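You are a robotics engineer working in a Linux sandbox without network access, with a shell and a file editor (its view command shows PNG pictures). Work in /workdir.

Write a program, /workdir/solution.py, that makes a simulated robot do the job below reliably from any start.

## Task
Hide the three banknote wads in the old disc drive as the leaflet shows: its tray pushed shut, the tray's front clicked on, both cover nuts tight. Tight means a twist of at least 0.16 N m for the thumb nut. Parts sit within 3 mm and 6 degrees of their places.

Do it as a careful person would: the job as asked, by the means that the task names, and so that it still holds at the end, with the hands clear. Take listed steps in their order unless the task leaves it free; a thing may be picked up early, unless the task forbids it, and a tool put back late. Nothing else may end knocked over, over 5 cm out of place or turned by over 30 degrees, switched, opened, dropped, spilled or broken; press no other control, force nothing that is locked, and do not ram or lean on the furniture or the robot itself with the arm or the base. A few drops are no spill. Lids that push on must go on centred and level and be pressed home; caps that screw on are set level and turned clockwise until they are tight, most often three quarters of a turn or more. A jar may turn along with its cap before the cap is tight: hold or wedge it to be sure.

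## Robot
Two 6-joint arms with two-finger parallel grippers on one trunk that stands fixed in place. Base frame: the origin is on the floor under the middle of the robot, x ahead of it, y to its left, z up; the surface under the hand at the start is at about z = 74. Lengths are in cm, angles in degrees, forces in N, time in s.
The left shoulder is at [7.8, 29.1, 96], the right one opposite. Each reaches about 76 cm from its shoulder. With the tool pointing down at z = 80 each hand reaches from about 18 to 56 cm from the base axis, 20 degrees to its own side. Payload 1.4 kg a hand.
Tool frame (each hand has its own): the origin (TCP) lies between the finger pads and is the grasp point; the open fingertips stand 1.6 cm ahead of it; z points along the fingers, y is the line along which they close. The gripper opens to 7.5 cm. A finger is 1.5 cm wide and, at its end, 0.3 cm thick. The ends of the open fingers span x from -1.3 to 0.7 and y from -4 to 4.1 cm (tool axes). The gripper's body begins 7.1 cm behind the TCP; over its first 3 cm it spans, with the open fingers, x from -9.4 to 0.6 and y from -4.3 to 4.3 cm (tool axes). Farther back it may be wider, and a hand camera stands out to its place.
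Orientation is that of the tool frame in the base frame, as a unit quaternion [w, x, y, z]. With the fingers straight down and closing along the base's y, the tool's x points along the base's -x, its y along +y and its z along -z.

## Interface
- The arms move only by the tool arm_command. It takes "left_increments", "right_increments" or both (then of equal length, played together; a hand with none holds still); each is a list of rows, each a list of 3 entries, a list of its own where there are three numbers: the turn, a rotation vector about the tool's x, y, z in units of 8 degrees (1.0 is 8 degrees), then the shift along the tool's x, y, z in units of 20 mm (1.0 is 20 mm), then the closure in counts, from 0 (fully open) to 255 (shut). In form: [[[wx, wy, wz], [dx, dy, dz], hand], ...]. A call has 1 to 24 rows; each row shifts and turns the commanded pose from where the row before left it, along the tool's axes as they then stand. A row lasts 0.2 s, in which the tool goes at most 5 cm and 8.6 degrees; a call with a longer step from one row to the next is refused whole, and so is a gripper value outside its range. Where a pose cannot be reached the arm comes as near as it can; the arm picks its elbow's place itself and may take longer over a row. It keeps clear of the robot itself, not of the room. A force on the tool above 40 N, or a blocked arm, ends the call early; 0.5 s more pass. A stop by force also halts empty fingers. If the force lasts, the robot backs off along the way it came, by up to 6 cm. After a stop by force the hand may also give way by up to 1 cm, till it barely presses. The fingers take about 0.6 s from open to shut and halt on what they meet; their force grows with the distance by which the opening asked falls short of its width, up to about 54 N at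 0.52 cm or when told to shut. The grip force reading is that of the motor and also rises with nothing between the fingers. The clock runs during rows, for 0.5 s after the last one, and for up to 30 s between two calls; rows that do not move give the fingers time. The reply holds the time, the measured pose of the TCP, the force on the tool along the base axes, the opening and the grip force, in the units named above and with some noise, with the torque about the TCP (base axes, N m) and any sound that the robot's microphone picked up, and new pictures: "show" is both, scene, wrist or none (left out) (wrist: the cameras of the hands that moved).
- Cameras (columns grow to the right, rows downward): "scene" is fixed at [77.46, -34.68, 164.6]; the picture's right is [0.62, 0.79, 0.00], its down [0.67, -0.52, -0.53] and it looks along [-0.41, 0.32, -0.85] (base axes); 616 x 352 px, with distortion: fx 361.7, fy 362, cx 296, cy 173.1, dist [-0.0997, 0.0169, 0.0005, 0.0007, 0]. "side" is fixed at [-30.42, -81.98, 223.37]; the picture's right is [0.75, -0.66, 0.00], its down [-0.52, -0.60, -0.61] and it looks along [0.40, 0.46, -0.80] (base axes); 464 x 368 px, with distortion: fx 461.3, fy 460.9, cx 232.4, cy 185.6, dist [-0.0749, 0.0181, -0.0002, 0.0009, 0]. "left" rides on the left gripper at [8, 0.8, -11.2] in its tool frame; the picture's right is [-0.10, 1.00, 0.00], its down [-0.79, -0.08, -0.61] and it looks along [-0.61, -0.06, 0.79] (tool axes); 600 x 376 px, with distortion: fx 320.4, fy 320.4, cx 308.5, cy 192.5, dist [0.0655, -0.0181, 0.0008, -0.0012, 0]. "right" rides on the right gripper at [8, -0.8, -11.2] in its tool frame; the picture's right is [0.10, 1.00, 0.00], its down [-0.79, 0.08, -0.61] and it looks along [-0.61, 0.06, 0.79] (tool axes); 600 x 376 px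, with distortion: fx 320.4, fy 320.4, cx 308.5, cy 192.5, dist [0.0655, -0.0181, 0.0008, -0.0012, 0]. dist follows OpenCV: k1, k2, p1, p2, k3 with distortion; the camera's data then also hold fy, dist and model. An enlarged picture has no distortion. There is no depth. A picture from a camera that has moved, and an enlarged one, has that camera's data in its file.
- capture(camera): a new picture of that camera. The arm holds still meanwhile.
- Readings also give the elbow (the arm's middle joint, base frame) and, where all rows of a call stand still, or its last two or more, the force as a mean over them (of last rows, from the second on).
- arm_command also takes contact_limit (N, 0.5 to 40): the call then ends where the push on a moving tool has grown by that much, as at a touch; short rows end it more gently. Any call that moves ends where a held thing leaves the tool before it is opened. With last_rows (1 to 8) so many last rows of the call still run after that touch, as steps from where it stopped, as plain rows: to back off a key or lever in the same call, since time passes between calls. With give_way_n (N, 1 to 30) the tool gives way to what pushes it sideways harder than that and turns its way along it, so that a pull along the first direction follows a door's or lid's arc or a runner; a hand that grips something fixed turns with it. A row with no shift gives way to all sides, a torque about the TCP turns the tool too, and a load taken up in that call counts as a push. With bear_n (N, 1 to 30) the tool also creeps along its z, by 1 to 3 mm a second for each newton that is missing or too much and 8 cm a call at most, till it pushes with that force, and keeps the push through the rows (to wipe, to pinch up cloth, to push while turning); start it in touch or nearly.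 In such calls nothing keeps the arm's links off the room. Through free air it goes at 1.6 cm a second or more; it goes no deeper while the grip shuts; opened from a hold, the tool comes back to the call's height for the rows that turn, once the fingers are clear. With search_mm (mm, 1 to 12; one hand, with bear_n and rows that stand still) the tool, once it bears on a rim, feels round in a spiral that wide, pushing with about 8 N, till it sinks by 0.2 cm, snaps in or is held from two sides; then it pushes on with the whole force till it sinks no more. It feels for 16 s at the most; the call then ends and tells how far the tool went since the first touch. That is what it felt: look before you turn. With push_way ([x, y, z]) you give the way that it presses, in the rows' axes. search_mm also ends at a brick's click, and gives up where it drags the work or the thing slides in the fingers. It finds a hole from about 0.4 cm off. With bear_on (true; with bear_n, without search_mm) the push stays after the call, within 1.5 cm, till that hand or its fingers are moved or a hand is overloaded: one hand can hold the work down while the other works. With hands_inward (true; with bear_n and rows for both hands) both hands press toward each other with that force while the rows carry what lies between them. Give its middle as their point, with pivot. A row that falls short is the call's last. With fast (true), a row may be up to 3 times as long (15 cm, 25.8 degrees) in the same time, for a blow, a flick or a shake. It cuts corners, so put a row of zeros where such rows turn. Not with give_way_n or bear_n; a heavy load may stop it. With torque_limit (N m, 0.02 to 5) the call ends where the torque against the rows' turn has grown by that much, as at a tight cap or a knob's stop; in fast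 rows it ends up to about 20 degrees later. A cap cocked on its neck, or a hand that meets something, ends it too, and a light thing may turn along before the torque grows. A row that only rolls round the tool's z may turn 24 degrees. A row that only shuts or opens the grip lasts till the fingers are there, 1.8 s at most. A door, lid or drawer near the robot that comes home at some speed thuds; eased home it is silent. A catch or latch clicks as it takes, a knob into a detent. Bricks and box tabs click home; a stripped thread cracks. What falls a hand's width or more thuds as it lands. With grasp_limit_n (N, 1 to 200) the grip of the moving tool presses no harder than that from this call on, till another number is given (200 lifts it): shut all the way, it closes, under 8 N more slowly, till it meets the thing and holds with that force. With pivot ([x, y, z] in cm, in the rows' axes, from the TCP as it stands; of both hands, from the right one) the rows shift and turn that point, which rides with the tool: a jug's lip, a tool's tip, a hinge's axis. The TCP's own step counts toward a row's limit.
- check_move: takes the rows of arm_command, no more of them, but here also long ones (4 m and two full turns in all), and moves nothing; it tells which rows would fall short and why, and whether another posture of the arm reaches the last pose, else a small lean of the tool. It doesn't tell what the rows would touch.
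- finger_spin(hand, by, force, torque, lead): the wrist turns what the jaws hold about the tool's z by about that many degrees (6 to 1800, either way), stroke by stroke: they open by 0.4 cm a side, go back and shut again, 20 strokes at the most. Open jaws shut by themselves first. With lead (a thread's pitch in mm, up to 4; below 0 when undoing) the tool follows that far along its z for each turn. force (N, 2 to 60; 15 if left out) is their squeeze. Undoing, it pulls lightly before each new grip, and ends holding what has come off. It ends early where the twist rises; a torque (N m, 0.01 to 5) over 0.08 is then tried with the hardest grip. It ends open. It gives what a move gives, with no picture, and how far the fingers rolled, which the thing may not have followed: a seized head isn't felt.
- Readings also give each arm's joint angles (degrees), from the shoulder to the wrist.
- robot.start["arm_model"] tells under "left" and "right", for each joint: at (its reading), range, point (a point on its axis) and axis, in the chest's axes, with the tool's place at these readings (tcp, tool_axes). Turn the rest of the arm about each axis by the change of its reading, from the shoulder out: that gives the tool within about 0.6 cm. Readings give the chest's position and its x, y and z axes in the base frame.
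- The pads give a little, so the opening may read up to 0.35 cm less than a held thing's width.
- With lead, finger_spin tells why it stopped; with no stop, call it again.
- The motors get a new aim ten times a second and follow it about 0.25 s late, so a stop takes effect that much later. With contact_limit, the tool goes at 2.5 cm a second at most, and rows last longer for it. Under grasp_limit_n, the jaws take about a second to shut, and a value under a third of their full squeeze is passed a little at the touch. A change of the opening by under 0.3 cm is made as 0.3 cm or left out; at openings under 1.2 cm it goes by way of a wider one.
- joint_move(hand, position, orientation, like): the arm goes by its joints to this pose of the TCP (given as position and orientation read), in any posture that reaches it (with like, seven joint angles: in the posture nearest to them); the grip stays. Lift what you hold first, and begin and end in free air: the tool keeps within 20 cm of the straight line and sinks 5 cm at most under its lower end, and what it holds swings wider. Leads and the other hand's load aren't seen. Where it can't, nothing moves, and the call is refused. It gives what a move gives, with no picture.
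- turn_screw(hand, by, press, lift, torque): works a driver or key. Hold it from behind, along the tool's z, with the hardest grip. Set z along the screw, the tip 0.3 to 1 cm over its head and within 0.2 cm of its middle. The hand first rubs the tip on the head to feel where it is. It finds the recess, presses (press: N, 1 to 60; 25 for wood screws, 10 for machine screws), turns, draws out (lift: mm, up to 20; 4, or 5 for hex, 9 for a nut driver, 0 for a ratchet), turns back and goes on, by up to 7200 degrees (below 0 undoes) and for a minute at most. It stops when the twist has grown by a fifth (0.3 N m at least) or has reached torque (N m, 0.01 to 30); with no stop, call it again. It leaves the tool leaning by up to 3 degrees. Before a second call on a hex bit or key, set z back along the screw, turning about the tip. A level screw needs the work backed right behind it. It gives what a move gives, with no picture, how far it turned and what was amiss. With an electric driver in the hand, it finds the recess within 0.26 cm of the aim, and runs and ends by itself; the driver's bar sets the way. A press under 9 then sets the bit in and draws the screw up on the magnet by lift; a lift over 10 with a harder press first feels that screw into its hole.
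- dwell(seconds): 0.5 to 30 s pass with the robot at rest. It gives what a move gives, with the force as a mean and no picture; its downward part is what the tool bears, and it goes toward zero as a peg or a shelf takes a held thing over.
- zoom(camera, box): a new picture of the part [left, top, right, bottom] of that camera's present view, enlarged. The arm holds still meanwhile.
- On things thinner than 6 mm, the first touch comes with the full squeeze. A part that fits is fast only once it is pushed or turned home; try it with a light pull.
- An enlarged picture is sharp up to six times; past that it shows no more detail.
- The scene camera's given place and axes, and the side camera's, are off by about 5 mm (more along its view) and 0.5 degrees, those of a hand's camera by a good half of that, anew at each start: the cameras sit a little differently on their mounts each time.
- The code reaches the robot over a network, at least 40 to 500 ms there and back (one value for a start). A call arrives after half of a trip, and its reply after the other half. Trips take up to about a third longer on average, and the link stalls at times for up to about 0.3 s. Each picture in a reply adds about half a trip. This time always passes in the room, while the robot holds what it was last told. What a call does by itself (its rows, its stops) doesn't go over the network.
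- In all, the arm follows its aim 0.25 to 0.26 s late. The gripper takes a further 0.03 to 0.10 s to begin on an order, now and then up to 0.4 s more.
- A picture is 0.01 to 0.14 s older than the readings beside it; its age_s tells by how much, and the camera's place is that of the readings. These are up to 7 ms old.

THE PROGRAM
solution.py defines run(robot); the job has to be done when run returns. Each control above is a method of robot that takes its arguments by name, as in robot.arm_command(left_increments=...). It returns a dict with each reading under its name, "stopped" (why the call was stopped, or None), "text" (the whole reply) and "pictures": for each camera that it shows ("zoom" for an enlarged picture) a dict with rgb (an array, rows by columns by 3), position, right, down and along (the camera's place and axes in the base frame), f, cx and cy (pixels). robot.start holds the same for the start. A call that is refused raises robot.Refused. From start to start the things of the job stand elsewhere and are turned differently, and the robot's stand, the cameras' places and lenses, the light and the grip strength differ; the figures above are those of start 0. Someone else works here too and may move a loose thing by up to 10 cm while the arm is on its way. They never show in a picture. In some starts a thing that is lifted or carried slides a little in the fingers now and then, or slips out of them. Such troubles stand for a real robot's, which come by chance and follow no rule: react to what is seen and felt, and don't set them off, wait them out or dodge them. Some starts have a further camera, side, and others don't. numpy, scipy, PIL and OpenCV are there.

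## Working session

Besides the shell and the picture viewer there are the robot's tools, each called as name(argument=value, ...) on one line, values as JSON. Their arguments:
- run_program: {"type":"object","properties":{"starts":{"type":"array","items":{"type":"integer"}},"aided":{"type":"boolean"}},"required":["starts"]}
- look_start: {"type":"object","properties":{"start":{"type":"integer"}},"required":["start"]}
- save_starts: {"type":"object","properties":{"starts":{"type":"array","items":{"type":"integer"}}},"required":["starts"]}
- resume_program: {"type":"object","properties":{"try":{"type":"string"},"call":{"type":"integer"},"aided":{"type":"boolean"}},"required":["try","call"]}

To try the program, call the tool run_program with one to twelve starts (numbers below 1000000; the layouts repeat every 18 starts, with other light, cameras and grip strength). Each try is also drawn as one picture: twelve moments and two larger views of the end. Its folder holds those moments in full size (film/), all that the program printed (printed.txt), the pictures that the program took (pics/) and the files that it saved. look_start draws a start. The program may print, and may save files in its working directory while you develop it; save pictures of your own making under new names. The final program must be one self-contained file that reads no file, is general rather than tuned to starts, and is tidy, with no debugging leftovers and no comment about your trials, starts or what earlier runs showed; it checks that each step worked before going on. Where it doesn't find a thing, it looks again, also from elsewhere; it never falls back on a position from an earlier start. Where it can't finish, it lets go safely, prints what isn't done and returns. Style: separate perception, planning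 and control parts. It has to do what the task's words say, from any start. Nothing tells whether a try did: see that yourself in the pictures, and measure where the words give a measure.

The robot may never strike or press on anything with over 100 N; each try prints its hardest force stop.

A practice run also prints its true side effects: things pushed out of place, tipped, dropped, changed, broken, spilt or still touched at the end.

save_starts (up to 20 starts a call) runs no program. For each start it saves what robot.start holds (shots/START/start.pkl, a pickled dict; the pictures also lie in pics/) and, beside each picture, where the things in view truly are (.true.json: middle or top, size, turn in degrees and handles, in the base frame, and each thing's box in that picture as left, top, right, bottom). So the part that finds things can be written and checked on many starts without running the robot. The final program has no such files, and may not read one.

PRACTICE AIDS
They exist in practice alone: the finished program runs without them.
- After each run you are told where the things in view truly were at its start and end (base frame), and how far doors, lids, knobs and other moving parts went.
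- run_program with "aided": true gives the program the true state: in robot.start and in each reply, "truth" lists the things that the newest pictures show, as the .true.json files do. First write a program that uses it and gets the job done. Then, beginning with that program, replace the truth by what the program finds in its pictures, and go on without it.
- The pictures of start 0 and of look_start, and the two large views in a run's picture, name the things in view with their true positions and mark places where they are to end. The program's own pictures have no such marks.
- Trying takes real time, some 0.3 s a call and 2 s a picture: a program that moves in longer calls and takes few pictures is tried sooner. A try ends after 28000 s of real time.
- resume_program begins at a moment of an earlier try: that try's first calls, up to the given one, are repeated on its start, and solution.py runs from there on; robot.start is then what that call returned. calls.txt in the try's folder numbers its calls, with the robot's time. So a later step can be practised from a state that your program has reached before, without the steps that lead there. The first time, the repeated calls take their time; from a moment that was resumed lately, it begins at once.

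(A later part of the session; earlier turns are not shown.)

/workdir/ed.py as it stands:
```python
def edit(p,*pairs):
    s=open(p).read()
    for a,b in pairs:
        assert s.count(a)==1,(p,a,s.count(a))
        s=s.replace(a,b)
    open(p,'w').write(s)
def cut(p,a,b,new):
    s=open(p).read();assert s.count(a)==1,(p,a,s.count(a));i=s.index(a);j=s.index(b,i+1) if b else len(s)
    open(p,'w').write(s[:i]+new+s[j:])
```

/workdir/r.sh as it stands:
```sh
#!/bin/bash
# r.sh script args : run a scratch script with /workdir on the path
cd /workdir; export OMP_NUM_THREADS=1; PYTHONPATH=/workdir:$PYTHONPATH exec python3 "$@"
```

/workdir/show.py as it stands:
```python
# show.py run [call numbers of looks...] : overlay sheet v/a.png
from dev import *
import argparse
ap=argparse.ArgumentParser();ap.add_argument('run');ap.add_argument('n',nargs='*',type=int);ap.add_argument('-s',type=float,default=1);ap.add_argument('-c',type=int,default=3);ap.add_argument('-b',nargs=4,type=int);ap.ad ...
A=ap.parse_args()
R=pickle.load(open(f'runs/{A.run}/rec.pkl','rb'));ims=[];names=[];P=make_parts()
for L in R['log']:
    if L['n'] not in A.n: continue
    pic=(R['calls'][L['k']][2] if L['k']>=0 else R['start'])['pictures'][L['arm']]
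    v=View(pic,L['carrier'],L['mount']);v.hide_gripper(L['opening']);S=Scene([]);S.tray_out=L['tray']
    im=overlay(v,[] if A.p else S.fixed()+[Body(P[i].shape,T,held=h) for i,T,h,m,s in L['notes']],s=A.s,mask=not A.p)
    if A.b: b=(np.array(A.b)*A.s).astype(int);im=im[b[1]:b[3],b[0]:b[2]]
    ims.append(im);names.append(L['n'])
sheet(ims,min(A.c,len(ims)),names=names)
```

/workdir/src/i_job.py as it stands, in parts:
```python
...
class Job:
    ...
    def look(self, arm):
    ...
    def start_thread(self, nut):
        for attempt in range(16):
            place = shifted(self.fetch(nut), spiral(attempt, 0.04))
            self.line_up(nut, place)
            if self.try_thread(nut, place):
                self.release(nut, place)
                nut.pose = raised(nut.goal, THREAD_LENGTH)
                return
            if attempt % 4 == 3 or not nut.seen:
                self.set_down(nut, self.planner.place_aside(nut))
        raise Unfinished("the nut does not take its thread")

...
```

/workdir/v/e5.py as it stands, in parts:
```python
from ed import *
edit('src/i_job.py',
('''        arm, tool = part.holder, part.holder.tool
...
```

View /workdir/v/a.png

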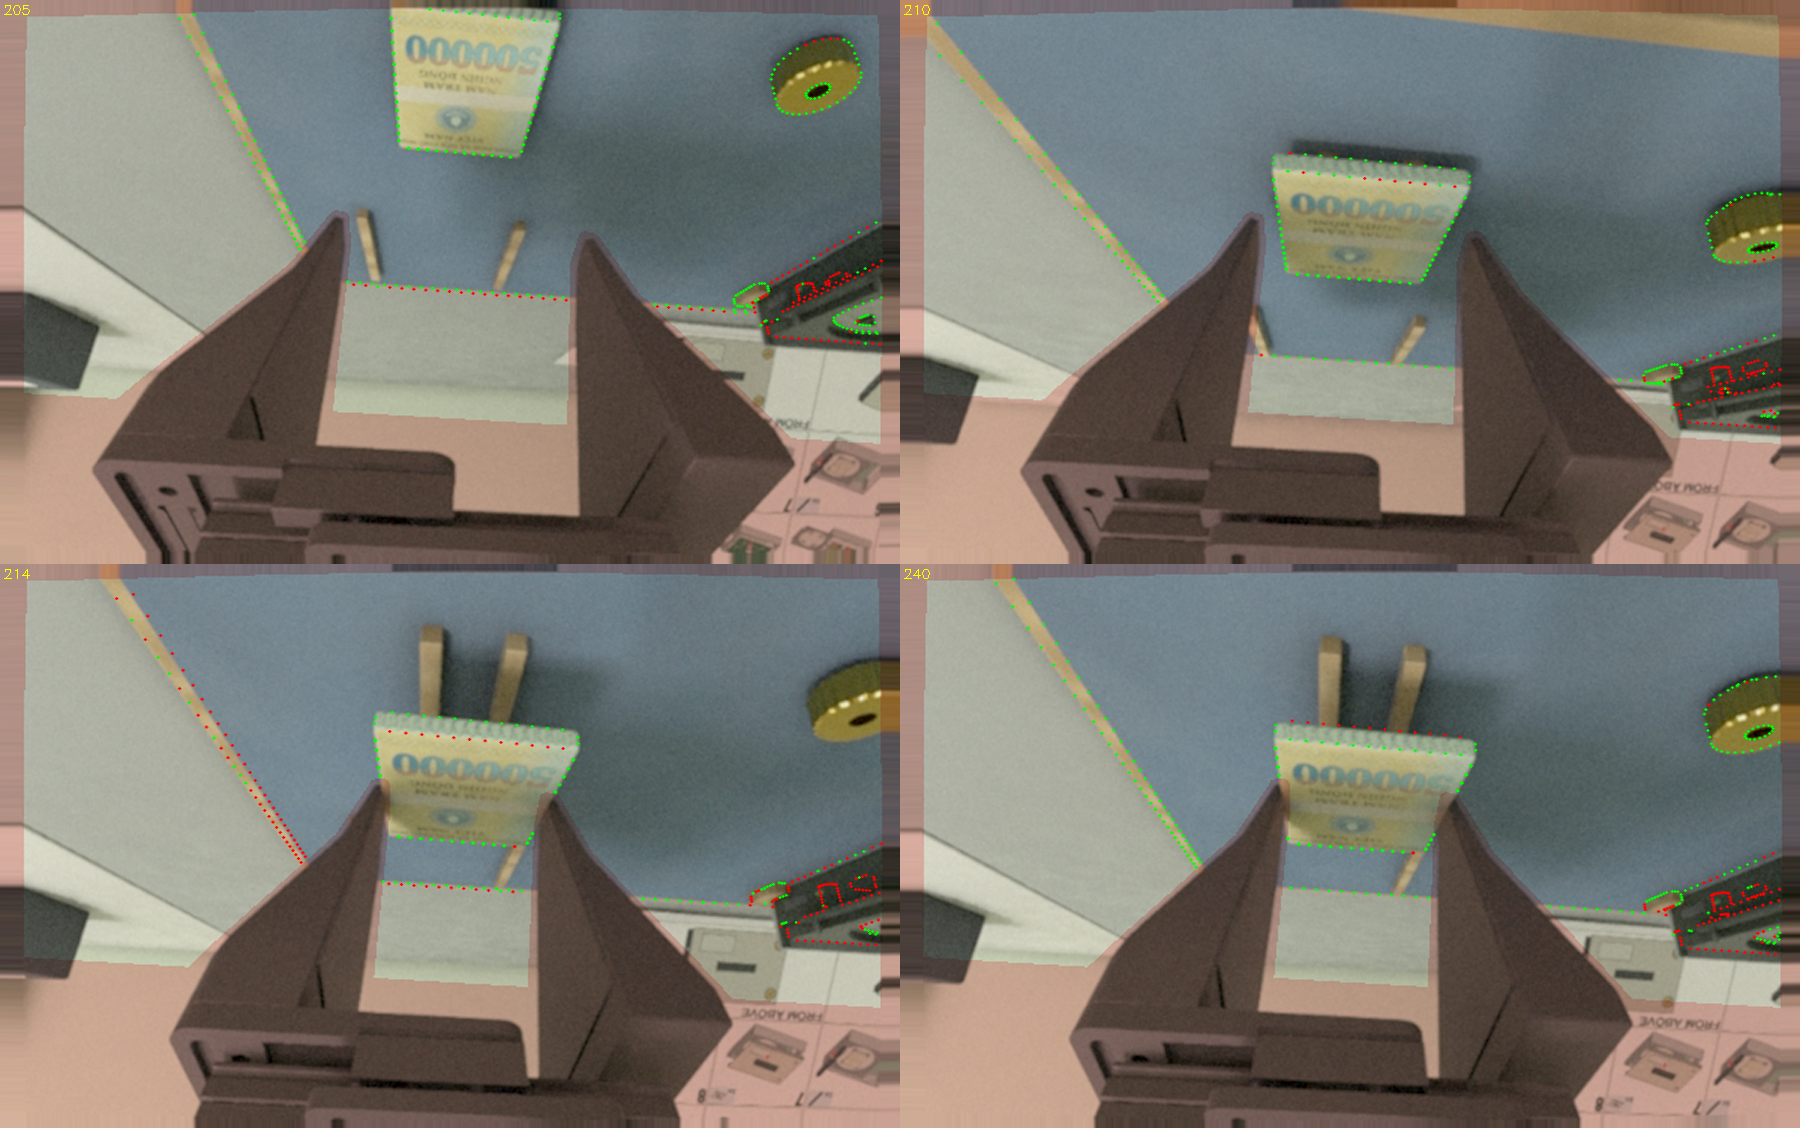

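```bash
cd /workdir && cat runs/043_start125/printed.txt; grep -n -B14 -A6 "has slid" runs/043_start125/log.txt | cut -c1-200 | head -120; ls v/seat_*
```

```text
376 snap
491 Starting over: the thumb nut has slid in the fingers
559 Starting over: the thumb nut has slid in the fingers
623 Starting over: the thumb nut has slid in the fingers
1170 end 1170 cpu 133 MB 393
358- 468        settle [-5.34 8.47 8.50 y60.1 t160.9] 0.15 1.16 3 -> None (1) [-0.1  -0.05 -0.28  0.   -0.   -0.15]
359- 469        look right 0.68 [-0.06  0.11  0.02  0.07 -0.    0.1 ] cover:0.77/70 nut*:0.86/25[-5.21 8.79 6.78 y-29.8 t0.1]
360- 470        settle [-5.34 8.47 7.55 y60.1 t160.9] 0.15 1.16 3 -> None (1) [ 0.04 -0.11 -0.02  0.43 -0.58 -0.18]
361- 471        look right 0.68 [ 0.03 -0.07 -0.02 -0.11 -0.03 -0.08] cover:0.76/65 nut*:0.86/25[-5.22 8.89 5.67 y-29.8 t0.4]
362- 473        settle [-5.34 8.47 7.55 y60.1 t160.8] 0.06 1.16 -> None (2) [ 0.02  0.04  0.11  0.2  -0.73  0.1 ]
363- 474        look right 0.67 [-0.04  0.04  0.   -0.02  0.01  0.04] cover:0.75/66 nut*:0.90/25[-5.21 8.76 5.50 y-30.0 t0.5]
364- 474      try_thread thumb nut [-5.20 8.70 4.38 y-30.0 t0.0]
365- 480        lower [-5.33 8.48 6.80 y60.1 t160.9] 0 0.06 -> 0.22 (6) [ 0.11 -0.12 -0.22  0.41 -0.32 -0.15]
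366- 490        is_tied  -> False (2) 
367- 490      try_thread  -> False (16) 
368- 490      fetch thumb nut
369- 490      fetch  -> [-5.20 8.70 4.38 y-30.0 t0.0] (0) 
370- 490      line_up thumb nut [-5.23 8.73 4.38 y-30.0 t0.0]
371- 491        look right 0.81 [ 0.01 -0.09 -0.02 -0.06  0.08 -0.13] cover:0.91/84 nut*:0.88/27[-5.32 8.72 5.74 y-77.7 t5.0]
372:Starting over: the thumb nut has slid in the fingers
373- 491  regroup 
374-===== 8 first nut tight call 492 cpu 95
375- 492  screw_on thumb nut
376- 492    start_thread thumb nut
377- 492      fetch thumb nut
378- 492        place_aside thumb nut -> [-7.00 -19.00 0.00 y-60.0 t0.0] (0) 
--
407- 526        look right 0.68 [ 0.02  0.01  0.   -0.03 -0.07 -0.02] cover:0.76/65 nut*:0.91/25[-5.29 8.57 5.41 y-30.1 t1.1]
408- 531        settle [-5.36 8.42 7.59 y60.0 t160.7] 0.06 1.16 -> None (5) [-0.02  0.04  0.03  0.37 -0.43 -0.  ]
409- 532        look right 0.68 [-0.02  0.02 -0.01  0.    0.01  0.01] cover:0.74/66 nut*:0.90/25[-5.24 8.58 5.51 y-30.0 t0.7]
410- 533        settle [-5.36 8.43 7.59 y60.0 t160.8] 0.06 1.16 -> None (1) [-0.01  0.05  0.03  0.14 -0.55 -0.01]
411- 534        look right 0.70 [-0.01  0.01  0.01 -0.   -0.01  0.01] cover:0.78/66 nut*:0.90/25[-5.30 8.63 5.56 y-30.0 t0.6]
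412- 536        settle [-5.35 8.43 7.58 y60.0 t160.8] 0.06 1.16 -> None (2) [ 0.04  0.03 -0.01  0.21 -0.27 -0.03]
413- 536      try_thread thumb nut [-5.20 8.70 4.38 y-30.0 t0.0]
414- 547        lower [-5.35 8.43 6.83 y60.0 t160.8] 0 0.06 -> 0.29 (11) [ 0.12 -0.14 -0.29  0.18 -0.33 -0.26]
415- 558        is_tied  -> False (3) 
416- 558      try_thread  -> False (22) 
417- 558      fetch thumb nut
418- 558      fetch  -> [-5.20 8.70 4.38 y-30.0 t0.0] (0) 
419- 558      line_up thumb nut [-5.23 8.73 4.38 y-30.0 t0.0]
420- 559        look right 0.75 [-0.01 -0.12 -0.05 -0.16  0.11 -0.08] cover:0.88/81 nut*:0.92/27[-5.02 8.96 6.58 y-77.9 t6.6]
421:Starting over: the thumb nut has slid in the fingers
422- 559  regroup 
423-===== 8 first nut tight call 560 cpu 102
424- 560  screw_on thumb nut
425- 560    start_thread thumb nut
426- 560      fetch thumb nut
427- 560        place_aside thumb nut -> [-7.00 -19.00 0.00 y-60.0 t0.0] (0) 
--
453- 593        settle [-5.38 8.40 8.61 y60.0 t160.6] 0.15 1.16 3 -> None (1) [-0.   -0.03 -0.12 -0.11 -0.27 -0.02]
454- 594        look right 0.67 [-0.04  0.05  0.01  0.01  0.    0.03] cover:0.76/67 nut*:0.89/26[-5.26 8.78 6.72 y-29.9 t0.2]
455- 595        settle [-5.38 8.41 7.66 y60.0 t160.6] 0.15 1.16 3 -> None (1) [-0.02  0.06 -0.17  0.56 -0.39 -0.  ]
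456- 596        look right 0.67 [-0.02  0.   -0.01 -0.07 -0.02  0.  ] cover:0.74/66 nut*:0.90/26[-5.26 8.60 5.57 y-30.0 t0.7]
457- 601        settle [-5.38 8.41 7.66 y60.0 t160.7] 0.06 1.16 -> None (5) [ 0.    0.03 -0.    0.1  -0.02  0.05]
458- 602        look right 0.68 [ 0.01  0.    0.02  0.01 -0.04 -0.02] cover:0.74/66 nut*:0.87/26[-5.23 8.69 5.63 y-30.1 t0.2]
459- 602      try_thread thumb nut [-5.20 8.70 4.38 y-30.0 t0.0]
460- 611        lower [-5.38 8.41 6.91 y60.0 t160.7] 0 0.06 -> 0.33 (9) [-0.06  0.05 -0.33  0.33 -0.44 -0.04]
461- 622        is_tied  -> False (3) 
462- 622      try_thread  -> False (20) 
463- 622      fetch thumb nut
464- 622      fetch  -> [-5.20 8.70 4.38 y-30.0 t0.0] (0) 
465- 622      line_up thumb nut [-5.23 8.73 4.38 y-30.0 t0.0]
466- 623        look right 0.75 [-0.08 -0.02  0.02 -0.14  0.09  0.04] cover:0.89/80 nut*:0.91/27[-4.95 8.94 6.57 y-77.8 t8.6]
467:Starting over: the thumb nut has slid in the fingers
468- 623  regroup 
469-===== 8 first nut tight call 624 cpu 108
470- 624  screw_on thumb nut
471- 624    start_thread thumb nut
472- 624      fetch thumb nut
473- 624        place_aside thumb nut -> [-9.00 -19.00 0.00 y-120.0 t0.0] (0) ls: cannot access 'v/seat_*': No such file or directory
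```

```bash
cd /workdir && SRC=/workdir/old/src_ctx15a ./r.sh show.py 043_start125 474 491 -c 1 -s 2.5; grep -n "trace\|try_thread\|transfer\|cover:0.[0-9]*/[0-9]*\[" runs/043_start125/log.txt | cut -c1-200 | tail -42; cat /tmp/s43.txt /tmp/s42.txt; ls v/seat*
```

```text
32:   9      transfer thick wad -> (<right p25 h90 w6.48> [0.00 -4.40 0.22 y-0.0 t0.0] True) (0) 
64:  75    trace right thick wad
69:  76      transfer thick wad -> (<left p0 h-0 w5.08> [-13.00 17.00 0.00 y-0.0 t0.0] False) (0) 
91: 104      transfer thick wad -> (<right p20 h-0 w5.08> [0.00 2.60 0.22 y-0.0 t0.0] True) (0) 
122: 146    trace right thick wad
127: 147      transfer circuit card -> (<right p15 h30 w2.8> [0.00 -0.60 1.46 y-0.0 t0.0] True) (0) 
161: 213    trace right circuit card
173: 254      transfer slim wad -> (<right p15 h-0 w5.08> [0.00 -3.11 3.00 y-0.0 t0.0] True) (0) 
202: 285    trace right slim wad
217: 295        transfer tray front -> (<right p0 h-90 w1.21> [-7.00 -21.00 0.76 y180.0 t0.0] False) (0) 
241: 323        transfer tray front -> (<right p10 h90 w1.21> [0.00 -10.66 3.40 y-90.0 t0.0] True) (0) 
270: 355      trace right tray front
277: 379      trace right tray front
282: 380      transfer cover -> (<left p-5 h90 w1.82> [-9.00 22.00 0.00 y-0.0 t0.0] False) (0) 
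284: 384        look left 0.88 [ 0.37  0.1  -0.27 -0.07 -0.3   0.12] cover:0.89/106[1.90 25.13 -0.00 y-0.0 t0.1]
287: 386        look left 0.84 [-0.03  0.07  0.1  -0.08 -0.08  0.04] cover:0.86/100[1.94 25.09 -0.02 y-0.0 t0.1]
291: 390        look left 0.84 [-0.02 -0.08  0.11 -0.08 -0.07 -0.07] cover:0.86/89[1.98 25.15 -0.06 y-0.1 t0.1]
303: 410        look left 0.87 [-0.04 -0.01  0.02  0.07 -0.02  0.02] cover:0.90/89[-8.95 22.04 -0.02 y0.1 t0.5]
304: 410      transfer cover -> (<right p35 h90 w1.82> [0.00 0.15 2.96 y-0.0 t0.0] True) (0) 
306: 414        look right 0.83 [ 0.12 -0.15 -0.12 -0.33 -0.2  -0.14] cover:0.95/93[-8.98 22.06 -0.03 y0.1 t0.3]
309: 416        look right 0.76 [-0.   -0.02 -0.01 -0.04 -0.03  0.02] cover:0.90/108[-8.97 22.10 -0.02 y0.0 t0.3]
313: 420        look right 0.75 [ 0.01  0.01  0.   -0.01 -0.08  0.03] cover:0.86/67[-8.98 22.11 -0.02 y-0.1 t0.4]
333: 450    trace right cover
334: 451      look right 0.84 [-0.   -0.    0.02 -0.04 -0.01 -0.03] cover:0.87/109[0.02 0.29 2.90 y0.0 t0.1]
339: 451        transfer thumb nut -> (<right p20 h90 w2.3> [-5.20 8.70 4.38 y-30.0 t0.0] True) (0) 
364: 474      try_thread thumb nut [-5.20 8.70 4.38 y-30.0 t0.0]
367: 490      try_thread  -> False (16) 
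385: 506        transfer thumb nut -> (<right p20 h90 w2.3> [-5.20 8.70 4.38 y-30.0 t0.0] True) (0) 
413: 536      try_thread thumb nut [-5.20 8.70 4.38 y-30.0 t0.0]
416: 558      try_thread  -> False (22) 
434: 575        transfer thumb nut -> (<right p20 h90 w2.3> [-5.20 8.70 4.38 y-30.0 t0.0] True) (0) 
459: 602      try_thread thumb nut [-5.20 8.70 4.38 y-30.0 t0.0]
462: 622      try_thread  -> False (20) 
480: 638        transfer thumb nut -> (<right p20 h90 w2.3> [-5.20 8.70 4.38 y-30.0 t0.0] True) (0) 
505: 662      try_thread thumb nut [-5.20 8.70 4.38 y-30.0 t0.0]
508: 682      try_thread  -> True (20) 
595: 846        transfer thumb nut -> (<right p35 h90 w2.3> [5.20 8.70 4.38 y-30.0 t0.0] True) (0) 
619: 873        transfer thumb nut -> (<right p35 h30 w2.3> [5.20 8.70 4.38 y30.0 t0.0] True) (0) 
642: 899      try_thread thumb nut [5.20 8.70 4.38 y30.0 t0.0]
645: 918      try_thread  -> True (19) ls: cannot access 'v/seat*': No such file or directory
```

View /workdir/v/a.png

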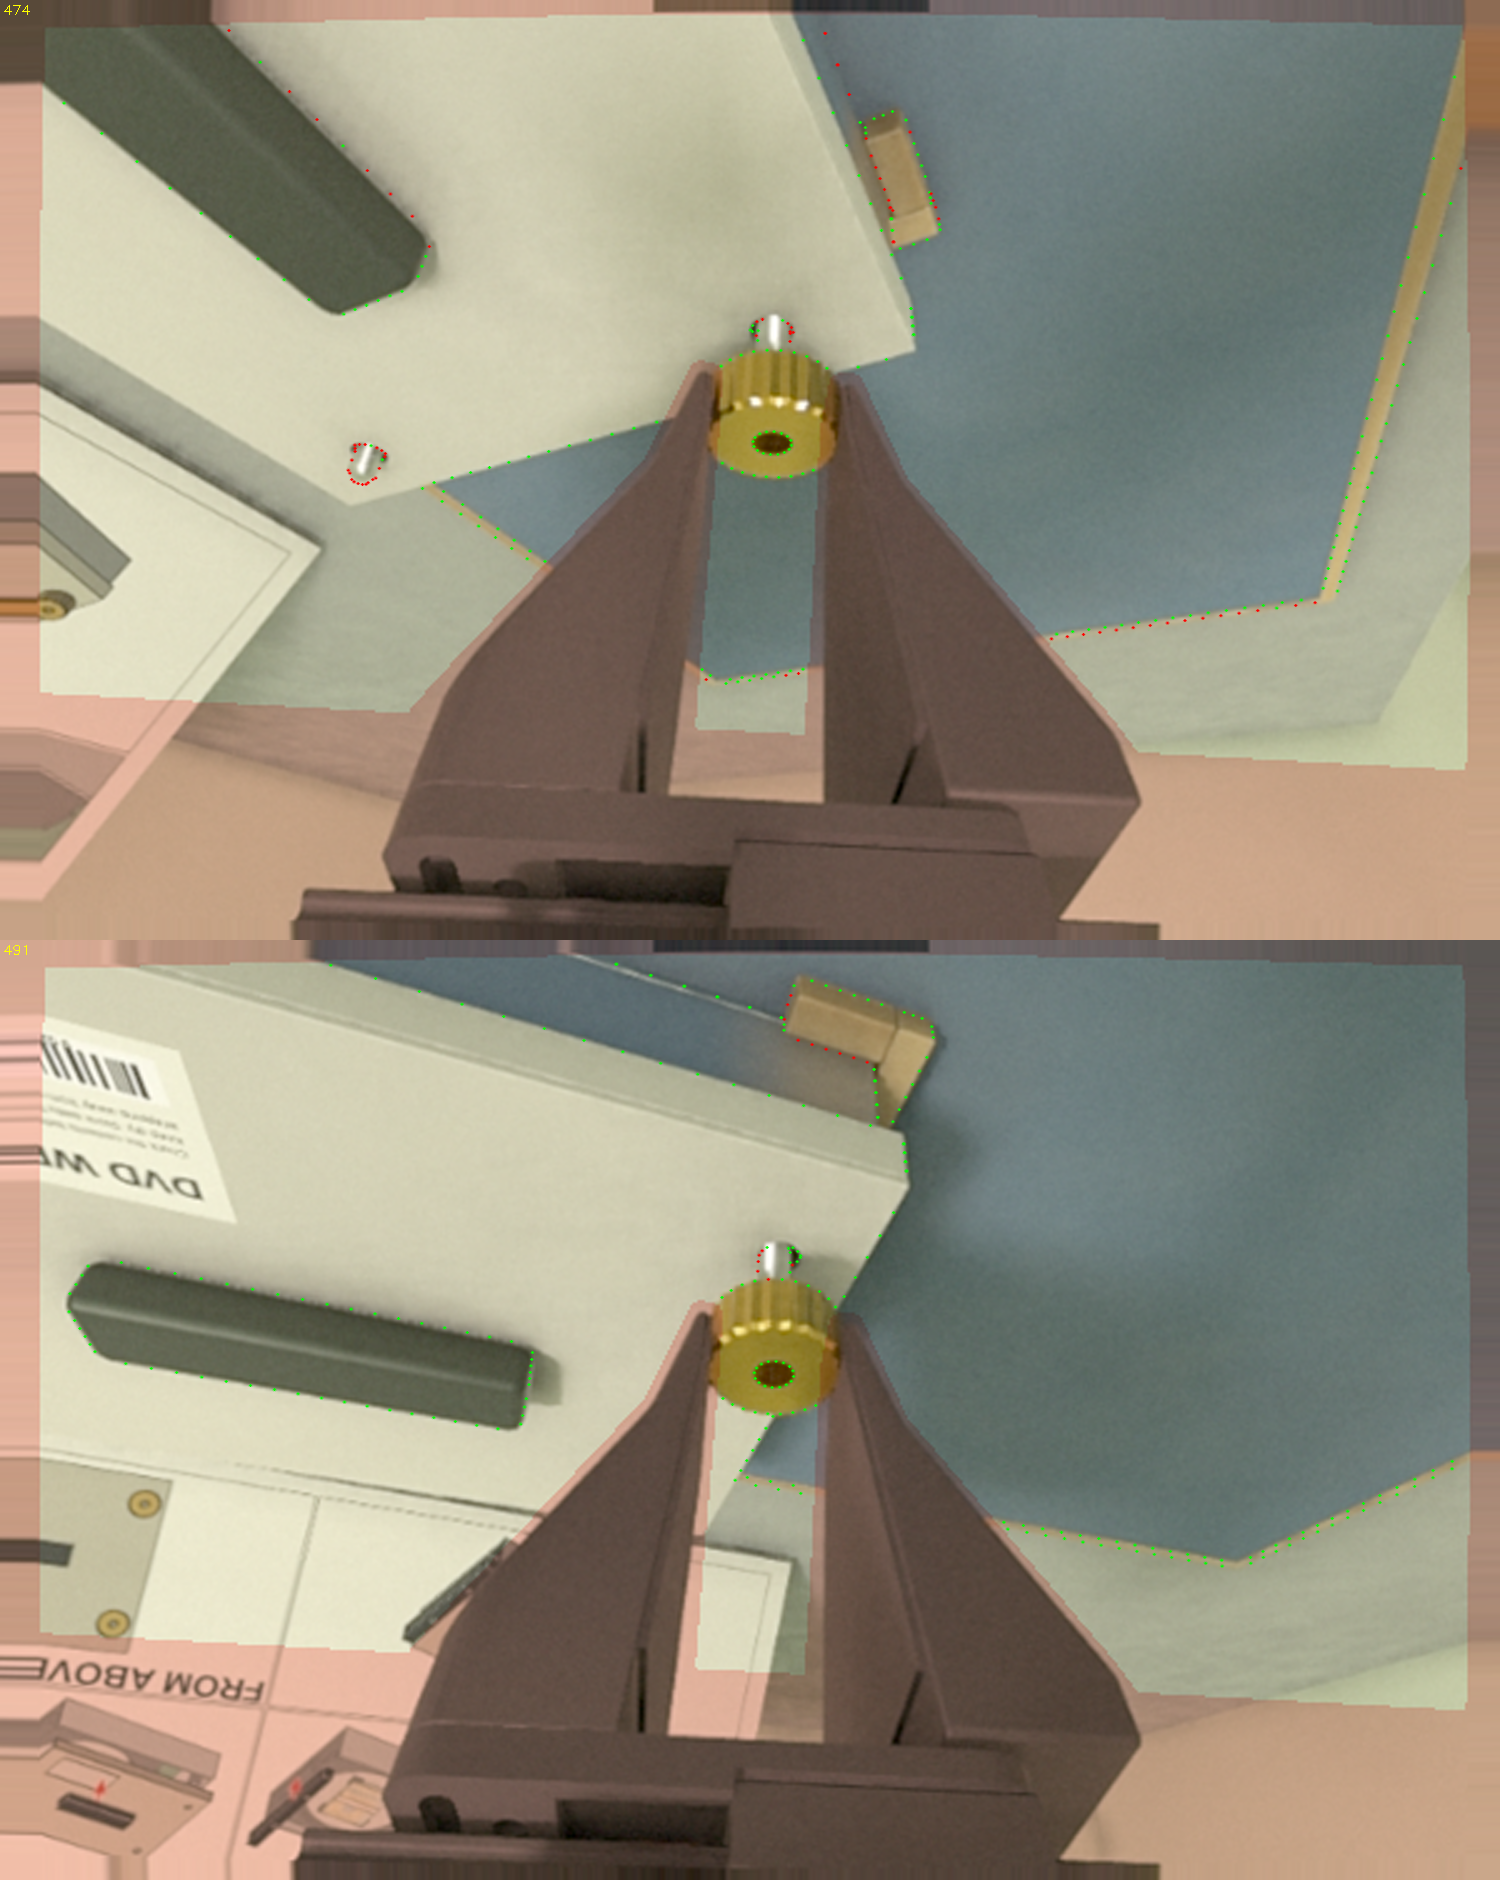

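```bash
cd /workdir; ps aux | grep t_seat | head; cat /tmp/s43.txt /tmp/s42.txt; ls v/seat*; grep -n -A4 "def spiral" src/a_base.py
```

```text
agent    15720  0.0  0.0   4320  2640 ?        S    06:22   0:00 grep t_seat
117:def spiral(number, pitch):
118-    """The level offset for a try with this number; the tries fill a growing disc evenly."""
119-    return turn(z=137.5 * number) @ (pitch * np.sqrt(number), 0, 0)
120-
121-ls: cannot access 'v/seat*': No such file or directory
```

```bash
cd /workdir && cat > /tmp/e2.py <<'E'
from ed import *
edit('src/i_job.py',
 ('''                return
            if attempt % 4 == 3 or not nut.seen:''','''                return
            self.look(nut.holder)
            if attempt % 4 == 3 or not nut.seen:'''))
E
./r.sh /tmp/e2.py; cat t_dropstat.py; for d in runs/0[34]*; do [ -f $d/log.txt ] && awk -v d=$d '/^=====/{s=$2" "$3" "$4} /left the tool|has left the fingers/{if(!(s in seen)){seen[s]=1; print d, s, $1}}' $d/log.txt; done
```

```text
import re,glob,sys
for f in sorted(glob.glob('runs/*/log.txt')):
    if f.split('/')[1]<(sys.argv[1] if sys.argv[1:] else '028'): continue
    L=open(f).read().split('\n')
    for i,l in enumerate(L):
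        if l.startswith('Starting over') and ('left the tool' in l or 'has left' in l):
            prev=[x for x in L[max(0,i-6):i] if re.match(r'\s*\d+\s+(line_up|set_down|pick|turn_over|insert|try_thread|run_down|look|settle|lower)',x)]
            res=None;n=0
            for x in L[i:i+90]:
                m=re.search(r'find \(View.*?\) (.*?) Scene.*-> (True|False).*?\(\'(.*?)\'',x)
                if m:
                    n+=1;name=m.group(1)
                    if m.group(2)=='True': res=m.group(3);break
            print(f.split('/')[1],L[i-1].split()[0],name if n else '?',res,'views',n,'|',' '.join(prev[-1].split()[1:3]) if prev else '')
runs/031_start39 9 second nut 548
runs/031_start41 2 second thick 107
runs/031_start41 6 tray front 324
runs/032_start43 5 slim wad 237
runs/032_start43 9 second nut 620
runs/033_start61 1 first thick 24
runs/033_start62 1 first thick 18
runs/033_start63 3 circuit card 93
runs/033_start63 9 second nut 1021
runs/033_start65 3 circuit card 121
runs/033_start65 8 first nut 475
runs/033_start69 3 circuit card 115
runs/036_start77 6 tray front 388
runs/036_start79 6 tray front 244
runs/036_start79 9 second nut 770
runs/036_start82 1 first thick 19
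runs/036_start89 7 cover on 439
runs/036_start89 9 second nut 728
runs/038_start82 5 slim wad 259
runs/038_start82 9 second nut 856
runs/038_start86 6 tray front 324
runs/038_start86 8 first nut 635
runs/040_start91 6 tray front 264
runs/040_start95 6 tray front 394
runs/040_start96 5 slim wad 230
runs/040_start96 6 tray front 353
runs/040_start96 9 second nut 724
runs/040_start97 2 second thick 69
runs/040_start99 5 slim wad 261
runs/041_start93 9 second nut 1000
runs/041_start95 5 slim wad 244
runs/042_start108 6 tray front 282
runs/042_start108 7 cover on 389
runs/042_start109 3 circuit card 113
runs/042_start110 8 first nut 451
runs/042_start110 9 second nut 722
runs/042_start113 2 second thick 424
runs/043_start122 5 slim wad 215
```

```bash
cd /workdir && ./r.sh t_dropstat.py 031; for r in 042_start110 041_start93 040_start96 038_start86; do echo "== $r"; grep -n -B5 -A14 "left the tool" runs/$r/log.txt | cut -c1-190 | tail -24; done
```

```text
031_start39 548 thumb nut [-12.90 -19.97 -0.00 y-0.0 t0.0] views 1 | line_up thumb
031_start41 107 thick wad [0.06 2.63 0.26 y0.2 t0.0] views 3 | line_up thick
031_start41 324 tray front [-14.37 -0.03 0.76 y176.6 t0.0] views 1 | set_down tray
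032_start43 237 slim wad [-3.59 -24.75 0.15 y3.2 t0.0] views 1 | line_up slim
032_start43 620 thumb nut [-5.99 -17.29 -0.27 y-0.1 t3.9] views 1 | line_up thumb
033_start61 24 thick wad [-13.30 15.40 0.01 y0.3 t0.0] views 1 | line_up thick
033_start62 18 thick wad [-9.90 18.88 0.01 y-4.9 t0.0] views 2 | line_up thick
033_start63 93 circuit card [3.65 -33.50 0.74 y1.6 t0.0] views 1 | line_up circuit
033_start63 1021 thumb nut [-14.93 1.12 -0.00 y-0.0 t0.0] views 1 | look right
033_start65 121 circuit card [4.06 -33.56 0.72 y-1.3 t0.1] views 1 | settle [4.00
033_start65 139 circuit card [4.15 -33.58 0.71 y-2.2 t0.0] views 1 | settle [4.08
033_start65 475 thumb nut [-14.01 -13.37 -0.00 y0.0 t0.0] views 1 | settle [-14.07
033_start69 115 circuit card [5.14 -26.79 2.55 y-175.1 t19.2] views 2 | line_up circuit
036_start77 388 tray front [-6.69 -20.99 0.76 y0.1 t0.0] views 1 | settle [-6.92
036_start79 244 tray front [-15.24 -1.43 0.85 y-77.7 t86.2] views 9 | settle [-10.86
036_start79 379 tray front [-14.69 -3.00 0.76 y0.6 t0.0] views 1 | line_up tray
036_start79 770 thumb nut [-14.01 -13.34 -0.00 y-0.0 t0.0] views 1 | line_up thumb
036_start82 19 thick wad None views 9 | line_up thick
036_start89 439 cover [-10.33 20.35 0.01 y0.4 t0.1] views 1 | line_up cover
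036_start89 728 thumb nut [-15.45 -18.61 -0.00 y-0.0 t0.0] views 1 | settle [-15.56
038_start82 259 slim wad [-2.88 -22.82 -0.00 y0.2 t0.4] views 1 | line_up slim
038_start82 856 thumb nut [-13.73 -19.65 -0.00 y-0.0 t0.0] views 1 | settle [-14.03
038_start86 324 tray front [-11.41 3.66 0.61 y-14.0 t90.0] views 1 | pick ->
038_start86 635 thumb nut [-15.06 -8.70 -0.00 y0.0 t0.0] views 1 | line_up thumb
040_start91 264 tray front [-15.17 -0.98 0.61 y45.2 t90.0] views 9 | pick ->
040_start95 394 tray front [-2.70 -16.39 2.31 y146.8 t90.5] views 1 | line_up tray
040_start96 230 slim wad [-11.10 -32.89 0.81 y0.2 t0.0] views 1 | settle [-11.27
040_start96 353 tray front [-16.05 -5.19 0.62 y0.1 t90.0] views 1 | set_down tray
040_start96 724 thumb nut [-14.08 -19.36 -0.00 y-0.0 t0.0] views 1 | line_up thumb
040_start97 69 thick wad [-12.21 30.47 -0.01 y4.7 t0.0] views 1 | line_up thick
040_start99 261 slim wad [-4.51 -26.08 0.12 y0.1 t0.0] views 1 | line_up slim
041_start93 1000 ? None views 0 | set_down thumb
041_start95 244 slim wad [-10.61 -32.51 0.98 y-0.2 t0.0] views 2 | line_up slim
042_start108 282 tray front [-14.40 1.43 0.62 y12.2 t90.0] views 1 | pick ->
042_start108 389 cover [1.70 23.48 -0.03 y0.4 t0.1] views 1 | line_up cover
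042_start109 113 circuit card [4.20 -33.51 0.59 y-1.5 t0.0] views 1 | settle [4.06
042_start110 451 thumb nut [-15.52 -14.28 -0.37 y-0.0 t3.6] views 1 | line_up thumb
042_start110 722 thumb nut [-16.68 -2.43 -0.42 y0.0 t2.9] views 1 | line_up thumb
042_start110 742 thumb nut [-17.41 -2.62 -0.00 y-0.0 t0.0] views 1 | line_up thumb
042_start113 424 thick wad [-13.67 17.75 -0.02 y-8.7 t0.0] views 1 | set_down thick
043_start122 215 slim wad [-10.91 -32.83 1.01 y-0.5 t0.0] views 2 | look right
== 042_start110
522- 732          look left 0.76 [ 0.08  0.13 -0.13  0.27 -0.1   0.16] front:0.75/51 cover:0.94/37 nut:0.72/31[-16.74 -2.36 -0.32 y-0.1 t2.8]
523- 732          round_up_strays 
--
533- 739          shut 60 -> None (1) (2.21, 60.0)
534- 741          look left 0.78 [ 0.03 -0.04  0.01 -0.12 -0.1   0.01] front:0.84/42 cover:0.94/33 nut*:0.67/24[-17.39 -2.59 2.06 y-0.7 t2.7]
535- 741        pick  -> True (14) 
536- 741      fetch  -> [5.20 8.70 4.38 y90.0 t0.0] (14) 
537- 741      line_up thumb nut [5.20 8.70 4.38 y90.0 t0.0]
538: 742        STOPPED stopped in row 5 (left hand): the held thing left the tool; the commanded pose is now the measured one
539:Starting over: stopped in row 5 (left hand): the held thing left the tool; the commanded pose is now the measured one
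540- 742  regroup 
541-===== 9 second nut tight call 743 cpu 108
542- 743  screw_on thumb nut
543- 743    recover thumb nut
544- 743      view_from [[-21.11 -15.7    0.  ] [-21.11  10.3    0.  ] [-12.45 -15.7    0.  ] [-12.45  10.3    0.  ]] [-26.44  -2.7   24.14] None
545- 747        look right 0.77 [ 0.04 -0.02 -0.01 -0.06 -0.07 -0.05] cover:0.91/43
546- 747      view_from  -> View (4) 
547- 747      find (View) thumb nut Scene (-16.78 -2.70) (14 21) 5.50 -> True (0) ('[-17.41 -2.62 -0.00 y-0.0 t0.0]', array([ 0.41, -1.42], dtype=float32))
548- 747    start_thread thumb nut
549- 747      fetch thumb nut
550- 747        transfer thumb nut -> (<left p25 h-90 w2.3> [5.20 8.70 4.38 y90.0 t0.0] True) (0) 
551- 747        pick thumb nut <left p25 h-90 w2.3>
552- 752          look left 0.75 [ 0.02  0.03 -0.03  0.09 -0.07  0.08] front:0.77/49 cover:0.94/34 nut:0.68/32[-17.26 -2.38 -0.02 y0.0 t0.0]
553- 752          round_up_strays 
== 041_start93
687- 999  screw_on thumb nut
688- 999    start_thread thumb nut
689- 999      fetch thumb nut
690- 999        place_aside thumb nut -> [-13.00 19.00 0.00 y-0.0 t0.0] (0) 
691- 999        set_down thumb nut [-13.00 19.00 0.00 y-0.0 t0.0]
692:1000          STOPPED stopped in row 16 (left hand): the held thing left the tool; the commanded pose is now the measured one
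693:Starting over: stopped in row 16 (left hand): the held thing left the tool; the commanded pose is now the measured one
694-1000  regroup 
695-===== 9 second nut tight call 1002 cpu 223
696-1002  screw_on thumb nut
697-1002    recover thumb nut
698-1002      view_from [[-13.31   5.81   0.  ] [-13.31  31.81   0.  ] [ -4.65   5.81   0.  ] [ -4.65  31.81   0.  ]] [-18.64  18.81  24.14] None
699-1005        look left FAILED 0.33 [ 0.  0.  0. -0.  0. -0.] 
700-Starting over: the drive is not seen where it should be
701-1005  regroup 
702-1006    get_bearings 
703-1007      find_board 
704-1011      find_board  -> [47.74 3.19 74.80 y0.5 t0.0] (4) 
705-1012      look left FAILED 0.39 [ 0.  0.  0.  0. -0. -0.] 
706-1013      look right FAILED 0.39 [ 0.  0.  0. -0.  0.  0.] 
707-===== 9 second nut tight call 1013 cpu 238
== 040_start96
275- 359            view_from .. [-29.79  -5.2   17.79]
276- 361              look left 0.76 [-0.03  0.02 -0.1   0.01  0.09  0.04] card:0.50/16 wad:0.43/3 front:0.92/123[-16.10 -5.19 0.63 y0.1 t89.9] nut:0.73/10 nut:0.75/16
--
514- 721          shut 60 -> None (1) (2.22, 53.9)
515- 723          look left 0.66 [ 0.    0.04 -0.03  0.07  0.04  0.05] front:0.33/1 nut*:0.89/27[-14.10 -19.36 2.08 y-0.0 t0.2]
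516- 723        pick  -> True (12) 
517- 723      fetch  -> [5.20 8.70 4.40 y90.0 t0.0] (12) 
518- 723      line_up thumb nut [5.20 8.70 4.40 y90.0 t0.0] [[0.   0.   2.2 ] [0.   0.   1.25]]
519: 724        STOPPED stopped in row 1 (left hand): the held thing left the tool; the commanded pose is now the measured one
520:Starting over: stopped in row 1 (left hand): the held thing left the tool; the commanded pose is now the measured one
521- 724  regroup 
522-===== 9 second nut tight call 726 cpu 128
523- 726  screw_on thumb nut
524- 726    recover thumb nut
525- 726      view_from [[-18.46 -32.29   0.  ] [-18.46  -6.29   0.  ] [ -9.79 -32.29   0.  ] [ -9.79  -6.29   0.  ]] [-23.78 -19.29  24.14] None
526- 730        look right 0.82 [-0.01 -0.03 -0.01 -0.07  0.03 -0.08] front:0.78/11 cover:0.92/30
527- 730      view_from  -> View (4) 
528- 730      find (View) thumb nut Scene (-14.13 -19.29) (14 21) 5.50 -> True (0) ('[-14.08 -19.36 -0.00 y-0.0 t0.0]', array([ 0.34, -1.43], dtype=float32))
529- 730    start_thread thumb nut
530- 730      fetch thumb nut
531- 730        transfer thumb nut -> (<left p20 h-60 w2.3> [5.20 8.70 4.40 y60.0 t0.0] True) (0) 
532- 730        pick thumb nut <left p20 h-60 w2.3>
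533- 735          look left 0.69 [ 0.02  0.02 -0.03  0.07 -0.05 -0.02] front:0.63/9 nut:0.87/32[-14.06 -19.39 0.01 y-0.0 t0.0]
534- 735          round_up_strays 
== 038_start86
236- 330          inspect tray front
237- 330            view_from .. [-24.75   6.99  17.79]
--
408- 632          shut 60 -> None (1) (2.2, 51.3)
409- 634          look left 0.71 [-0.02 -0.01 -0.01  0.    0.02  0.01] front:0.73/10 cover:0.39/3 nut*:0.90/26[-15.01 -8.81 2.15 y0.3 t0.8] nut:0.54/34
410- 634        pick  -> True (25) 
411- 634      fetch  -> [-5.20 8.70 4.40 y-120.0 t0.0] (58) 
412- 634      line_up thumb nut [-5.20 8.70 4.40 y-120.0 t0.0] [[0.   0.   2.2 ] [0.   0.   1.25]]
413: 635        STOPPED stopped in row 6 (left hand): the held thing left the tool; the commanded pose is now the measured one
414:Starting over: stopped in row 6 (left hand): the held thing left the tool; the commanded pose is now the measured one
415- 635  regroup 
416- 638    look left 0.76 [-0.03 -0.03  0.01 -0.03  0.02 -0.03] front:0.81/9 cover:0.70/5 nut:0.52/25
417-===== 8 first nut tight call 638 cpu 114
418- 638  screw_on thumb nut
419- 638    recover thumb nut
420- 638      view_from [[-18.82 -20.58   0.  ] [-18.82   5.42   0.  ] [-10.16 -20.58   0.  ] [-10.16   5.42   0.  ]] [-24.15  -7.58  24.14] None
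421- 643        look right 0.72 [-0.04  0.04 -0.04 -0.04  0.03  0.24] front:0.87/39 cover:0.89/75 nut:0.73/25
422- 643      view_from  -> View (5) 
423- 643      find (View) thumb nut Scene (-14.49 -7.58) (14 21) 5.50 -> True (0) ('[-15.06 -8.70 -0.00 y0.0 t0.0]', array([ 0.37, -1.45], dtype=float32))
424- 643    start_thread thumb nut
425- 643      fetch thumb nut
426- 643        transfer thumb nut -> (<left p0 h60 w2.3> [-5.20 8.70 4.40 y30.0 t0.0] True) (0) 
427- 643        pick thumb nut <left p0 h60 w2.3>
428- 648          look left 0.73 [ 0.06  0.12 -0.05  0.15  0.04  0.31] front:0.60/76 cover:0.94/38 nut:0.87/30[-15.08 -8.71 -0.00 y-0.0 t0.0] nut:0.82/35
```

```bash
cd /workdir && awk '$1>=449 && $1<=520' runs/042_start110/log.txt | grep -v round_up | cut -c1-200 | head -60; SRC=/workdir/old/src_ctx15a ./r.sh show.py 042_start110 $(awk '$1>=455 && $1<=480 && $2=="look"{print $1}' runs/042_start110/log.txt | head -5) 732 741 752 -c 3 -s 1 -p
```

```text
 450          look right 0.78 [ 0.01  0.05 -0.01  0.04 -0.05  0.11] front:0.90/47 cover:0.93/28 nut*:0.91/28[-13.80 -13.45 2.70 y-0.0 t0.8] nut:0.78/10
 450        pick  -> True (13) 
 450      fetch  -> [-5.20 8.70 4.38 y-150.0 t0.0] (13) 
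 450      line_up thumb nut [-5.20 8.70 4.38 y-150.0 t0.0]
 451        STOPPED stopped in row 13 (right hand): the held thing left the tool; the commanded pose is now the measured one
 451  regroup 
 452  screw_on thumb nut
 452    recover thumb nut
 452      view_from [[-17.24 -23.68   0.  ] [-17.24   2.32   0.  ] [ -8.57 -23.68   0.  ] [ -8.57   2.32   0.  ]] [-22.56 -10.68  24.14] None
 455        look right 0.73 [ 0.05 -0.09 -0.02 -0.21 -0.11 -0.17] front:0.85/33 cover:0.90/75 nut:0.75/27
 455      view_from  -> View (3) 
 455      find (View) thumb nut Scene (-12.90 -10.68) (14 21) 5.50 -> True (0) ('[-15.52 -14.28 -0.37 y-0.0 t3.6]', array([ 0.41, -1.24], dtype=float32))
 455    start_thread thumb nut
 455      fetch thumb nut
 455        transfer thumb nut -> (<right p5 h-90 w2.3> [-5.20 8.70 4.38 y-120.0 t0.0] True) (0) 
 455        pick thumb nut <right p5 h-90 w2.3>
 457          look right 0.75 [-0.03  0.02 -0.02  0.01  0.05  0.1 ] front:0.85/12 cover:0.82/10 nut:0.73/31[-15.53 -14.22 -0.27 y-0.1 t4.8] nut:0.85/26
 459          look right 0.73 [-0.02 -0.04 -0.01 -0.08  0.03 -0.04] front:0.82/10 cover:0.74/6 nut:0.74/36[-15.53 -14.19 -0.25 y-0.1 t5.4] nut:0.88/29
 460          settle [-15.49 -14.28 3.48 y-90.0 t178.7] 0.15 -> None (0) [ 0.1  -0.01 -0.04  0.82 -0.25  0.24]
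 462          look right 0.69 [ 0.03  0.   -0.01  0.01 -0.04 -0.02] front:0.79/8 nut:0.73/40[-15.53 -14.18 -0.23 y-0.1 t5.7] nut:0.87/25
 462          settle [-15.50 -14.27 1.70 y-90.0 t178.9] 0.09 2.00 -> None (0) [ 0.08  0.04 -0.06  0.36 -0.5   0.05]
 463          shut 60 -> None (1) (2.21, 59.7)
 465          look right 0.67 [-0.   -0.07 -0.02 -0.14  0.   -0.11] front:0.83/11 cover:0.80/9 nut*:0.79/29[-15.42 -14.32 2.19 y0.2 t6.8] nut:0.83/17
 465        pick  -> True (10) 
 465      fetch  -> [-5.20 8.70 4.38 y-120.0 t0.0] (10) 
 465      line_up thumb nut [-5.20 8.70 4.38 y-120.0 t0.0]
 469        look right 0.81 [-0.03 -0.1  -0.07 -0.25  0.06 -0.01] cover:0.87/44 nut*:0.77/29[-5.37 8.66 7.57 y-119.7 t0.5]
 470        settle [-5.38 8.79 8.69 y149.9 t172.9] 0.15 1.16 3 -> None (1) [ 0.06 -0.06 -0.08  0.   -0.31  0.04]
 471        look right 0.81 [-0.03  0.06  0.   -0.   -0.02  0.12] cover:0.88/40 nut*:0.75/29[-5.24 8.75 6.72 y-120.0 t0.3]
 472        settle [-5.39 8.79 7.74 y149.9 t172.8] 0.15 1.16 3 -> None (1) [ 0.03  0.04 -0.24  0.35 -0.04 -0.07]
 473        look right 0.81 [-0.01 -0.04 -0.02 -0.04  0.06 -0.04] cover:0.88/36 nut*:0.70/29[-5.37 8.64 5.73 y-120.0 t0.6]
 479        settle [-5.40 8.79 7.73 y149.9 t172.7] 0.06 1.16 -> None (6) [-0.03 -0.03  0.03 -0.05 -0.18  0.03]
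 480        look right 0.79 [ 0.03  0.04  0.01  0.07 -0.07  0.05] cover:0.88/31 nut*:0.67/29[-5.17 8.85 5.56 y-119.9 t0.2]
 483        settle [-5.40 8.79 7.72 y149.9 t172.6] 0.06 1.16 -> None (3) [-0.   -0.04 -0.06  0.06 -0.09  0.14]
 484        look right 0.81 [ 0.   -0.03 -0.01 -0.03  0.01 -0.03] cover:0.89/33 nut*:0.70/29[-5.29 8.69 5.63 y-120.0 t0.4]
 494        settle [-5.41 8.79 7.72 y149.9 t172.5] 0.06 1.16 -> None (10) [ 0.06 -0.08 -0.05 -0.08  0.11 -0.2 ]
 494      try_thread thumb nut [-5.20 8.70 4.38 y-120.0 t0.0]
 502        lower [-5.41 8.79 6.97 y149.9 t172.5] 0 0.06 -> -0.01 (8) [-0.02  0.04  0.01  0.15 -0.34  0.02]
 515        is_tied  -> True (5) 
 515      try_thread  -> True (21) 
 515      release thumb nut
 517    run_down thumb nut
 517      stroke thumb nut -> (<left p5 h-0 w2.3> 70 150) (0) 
```

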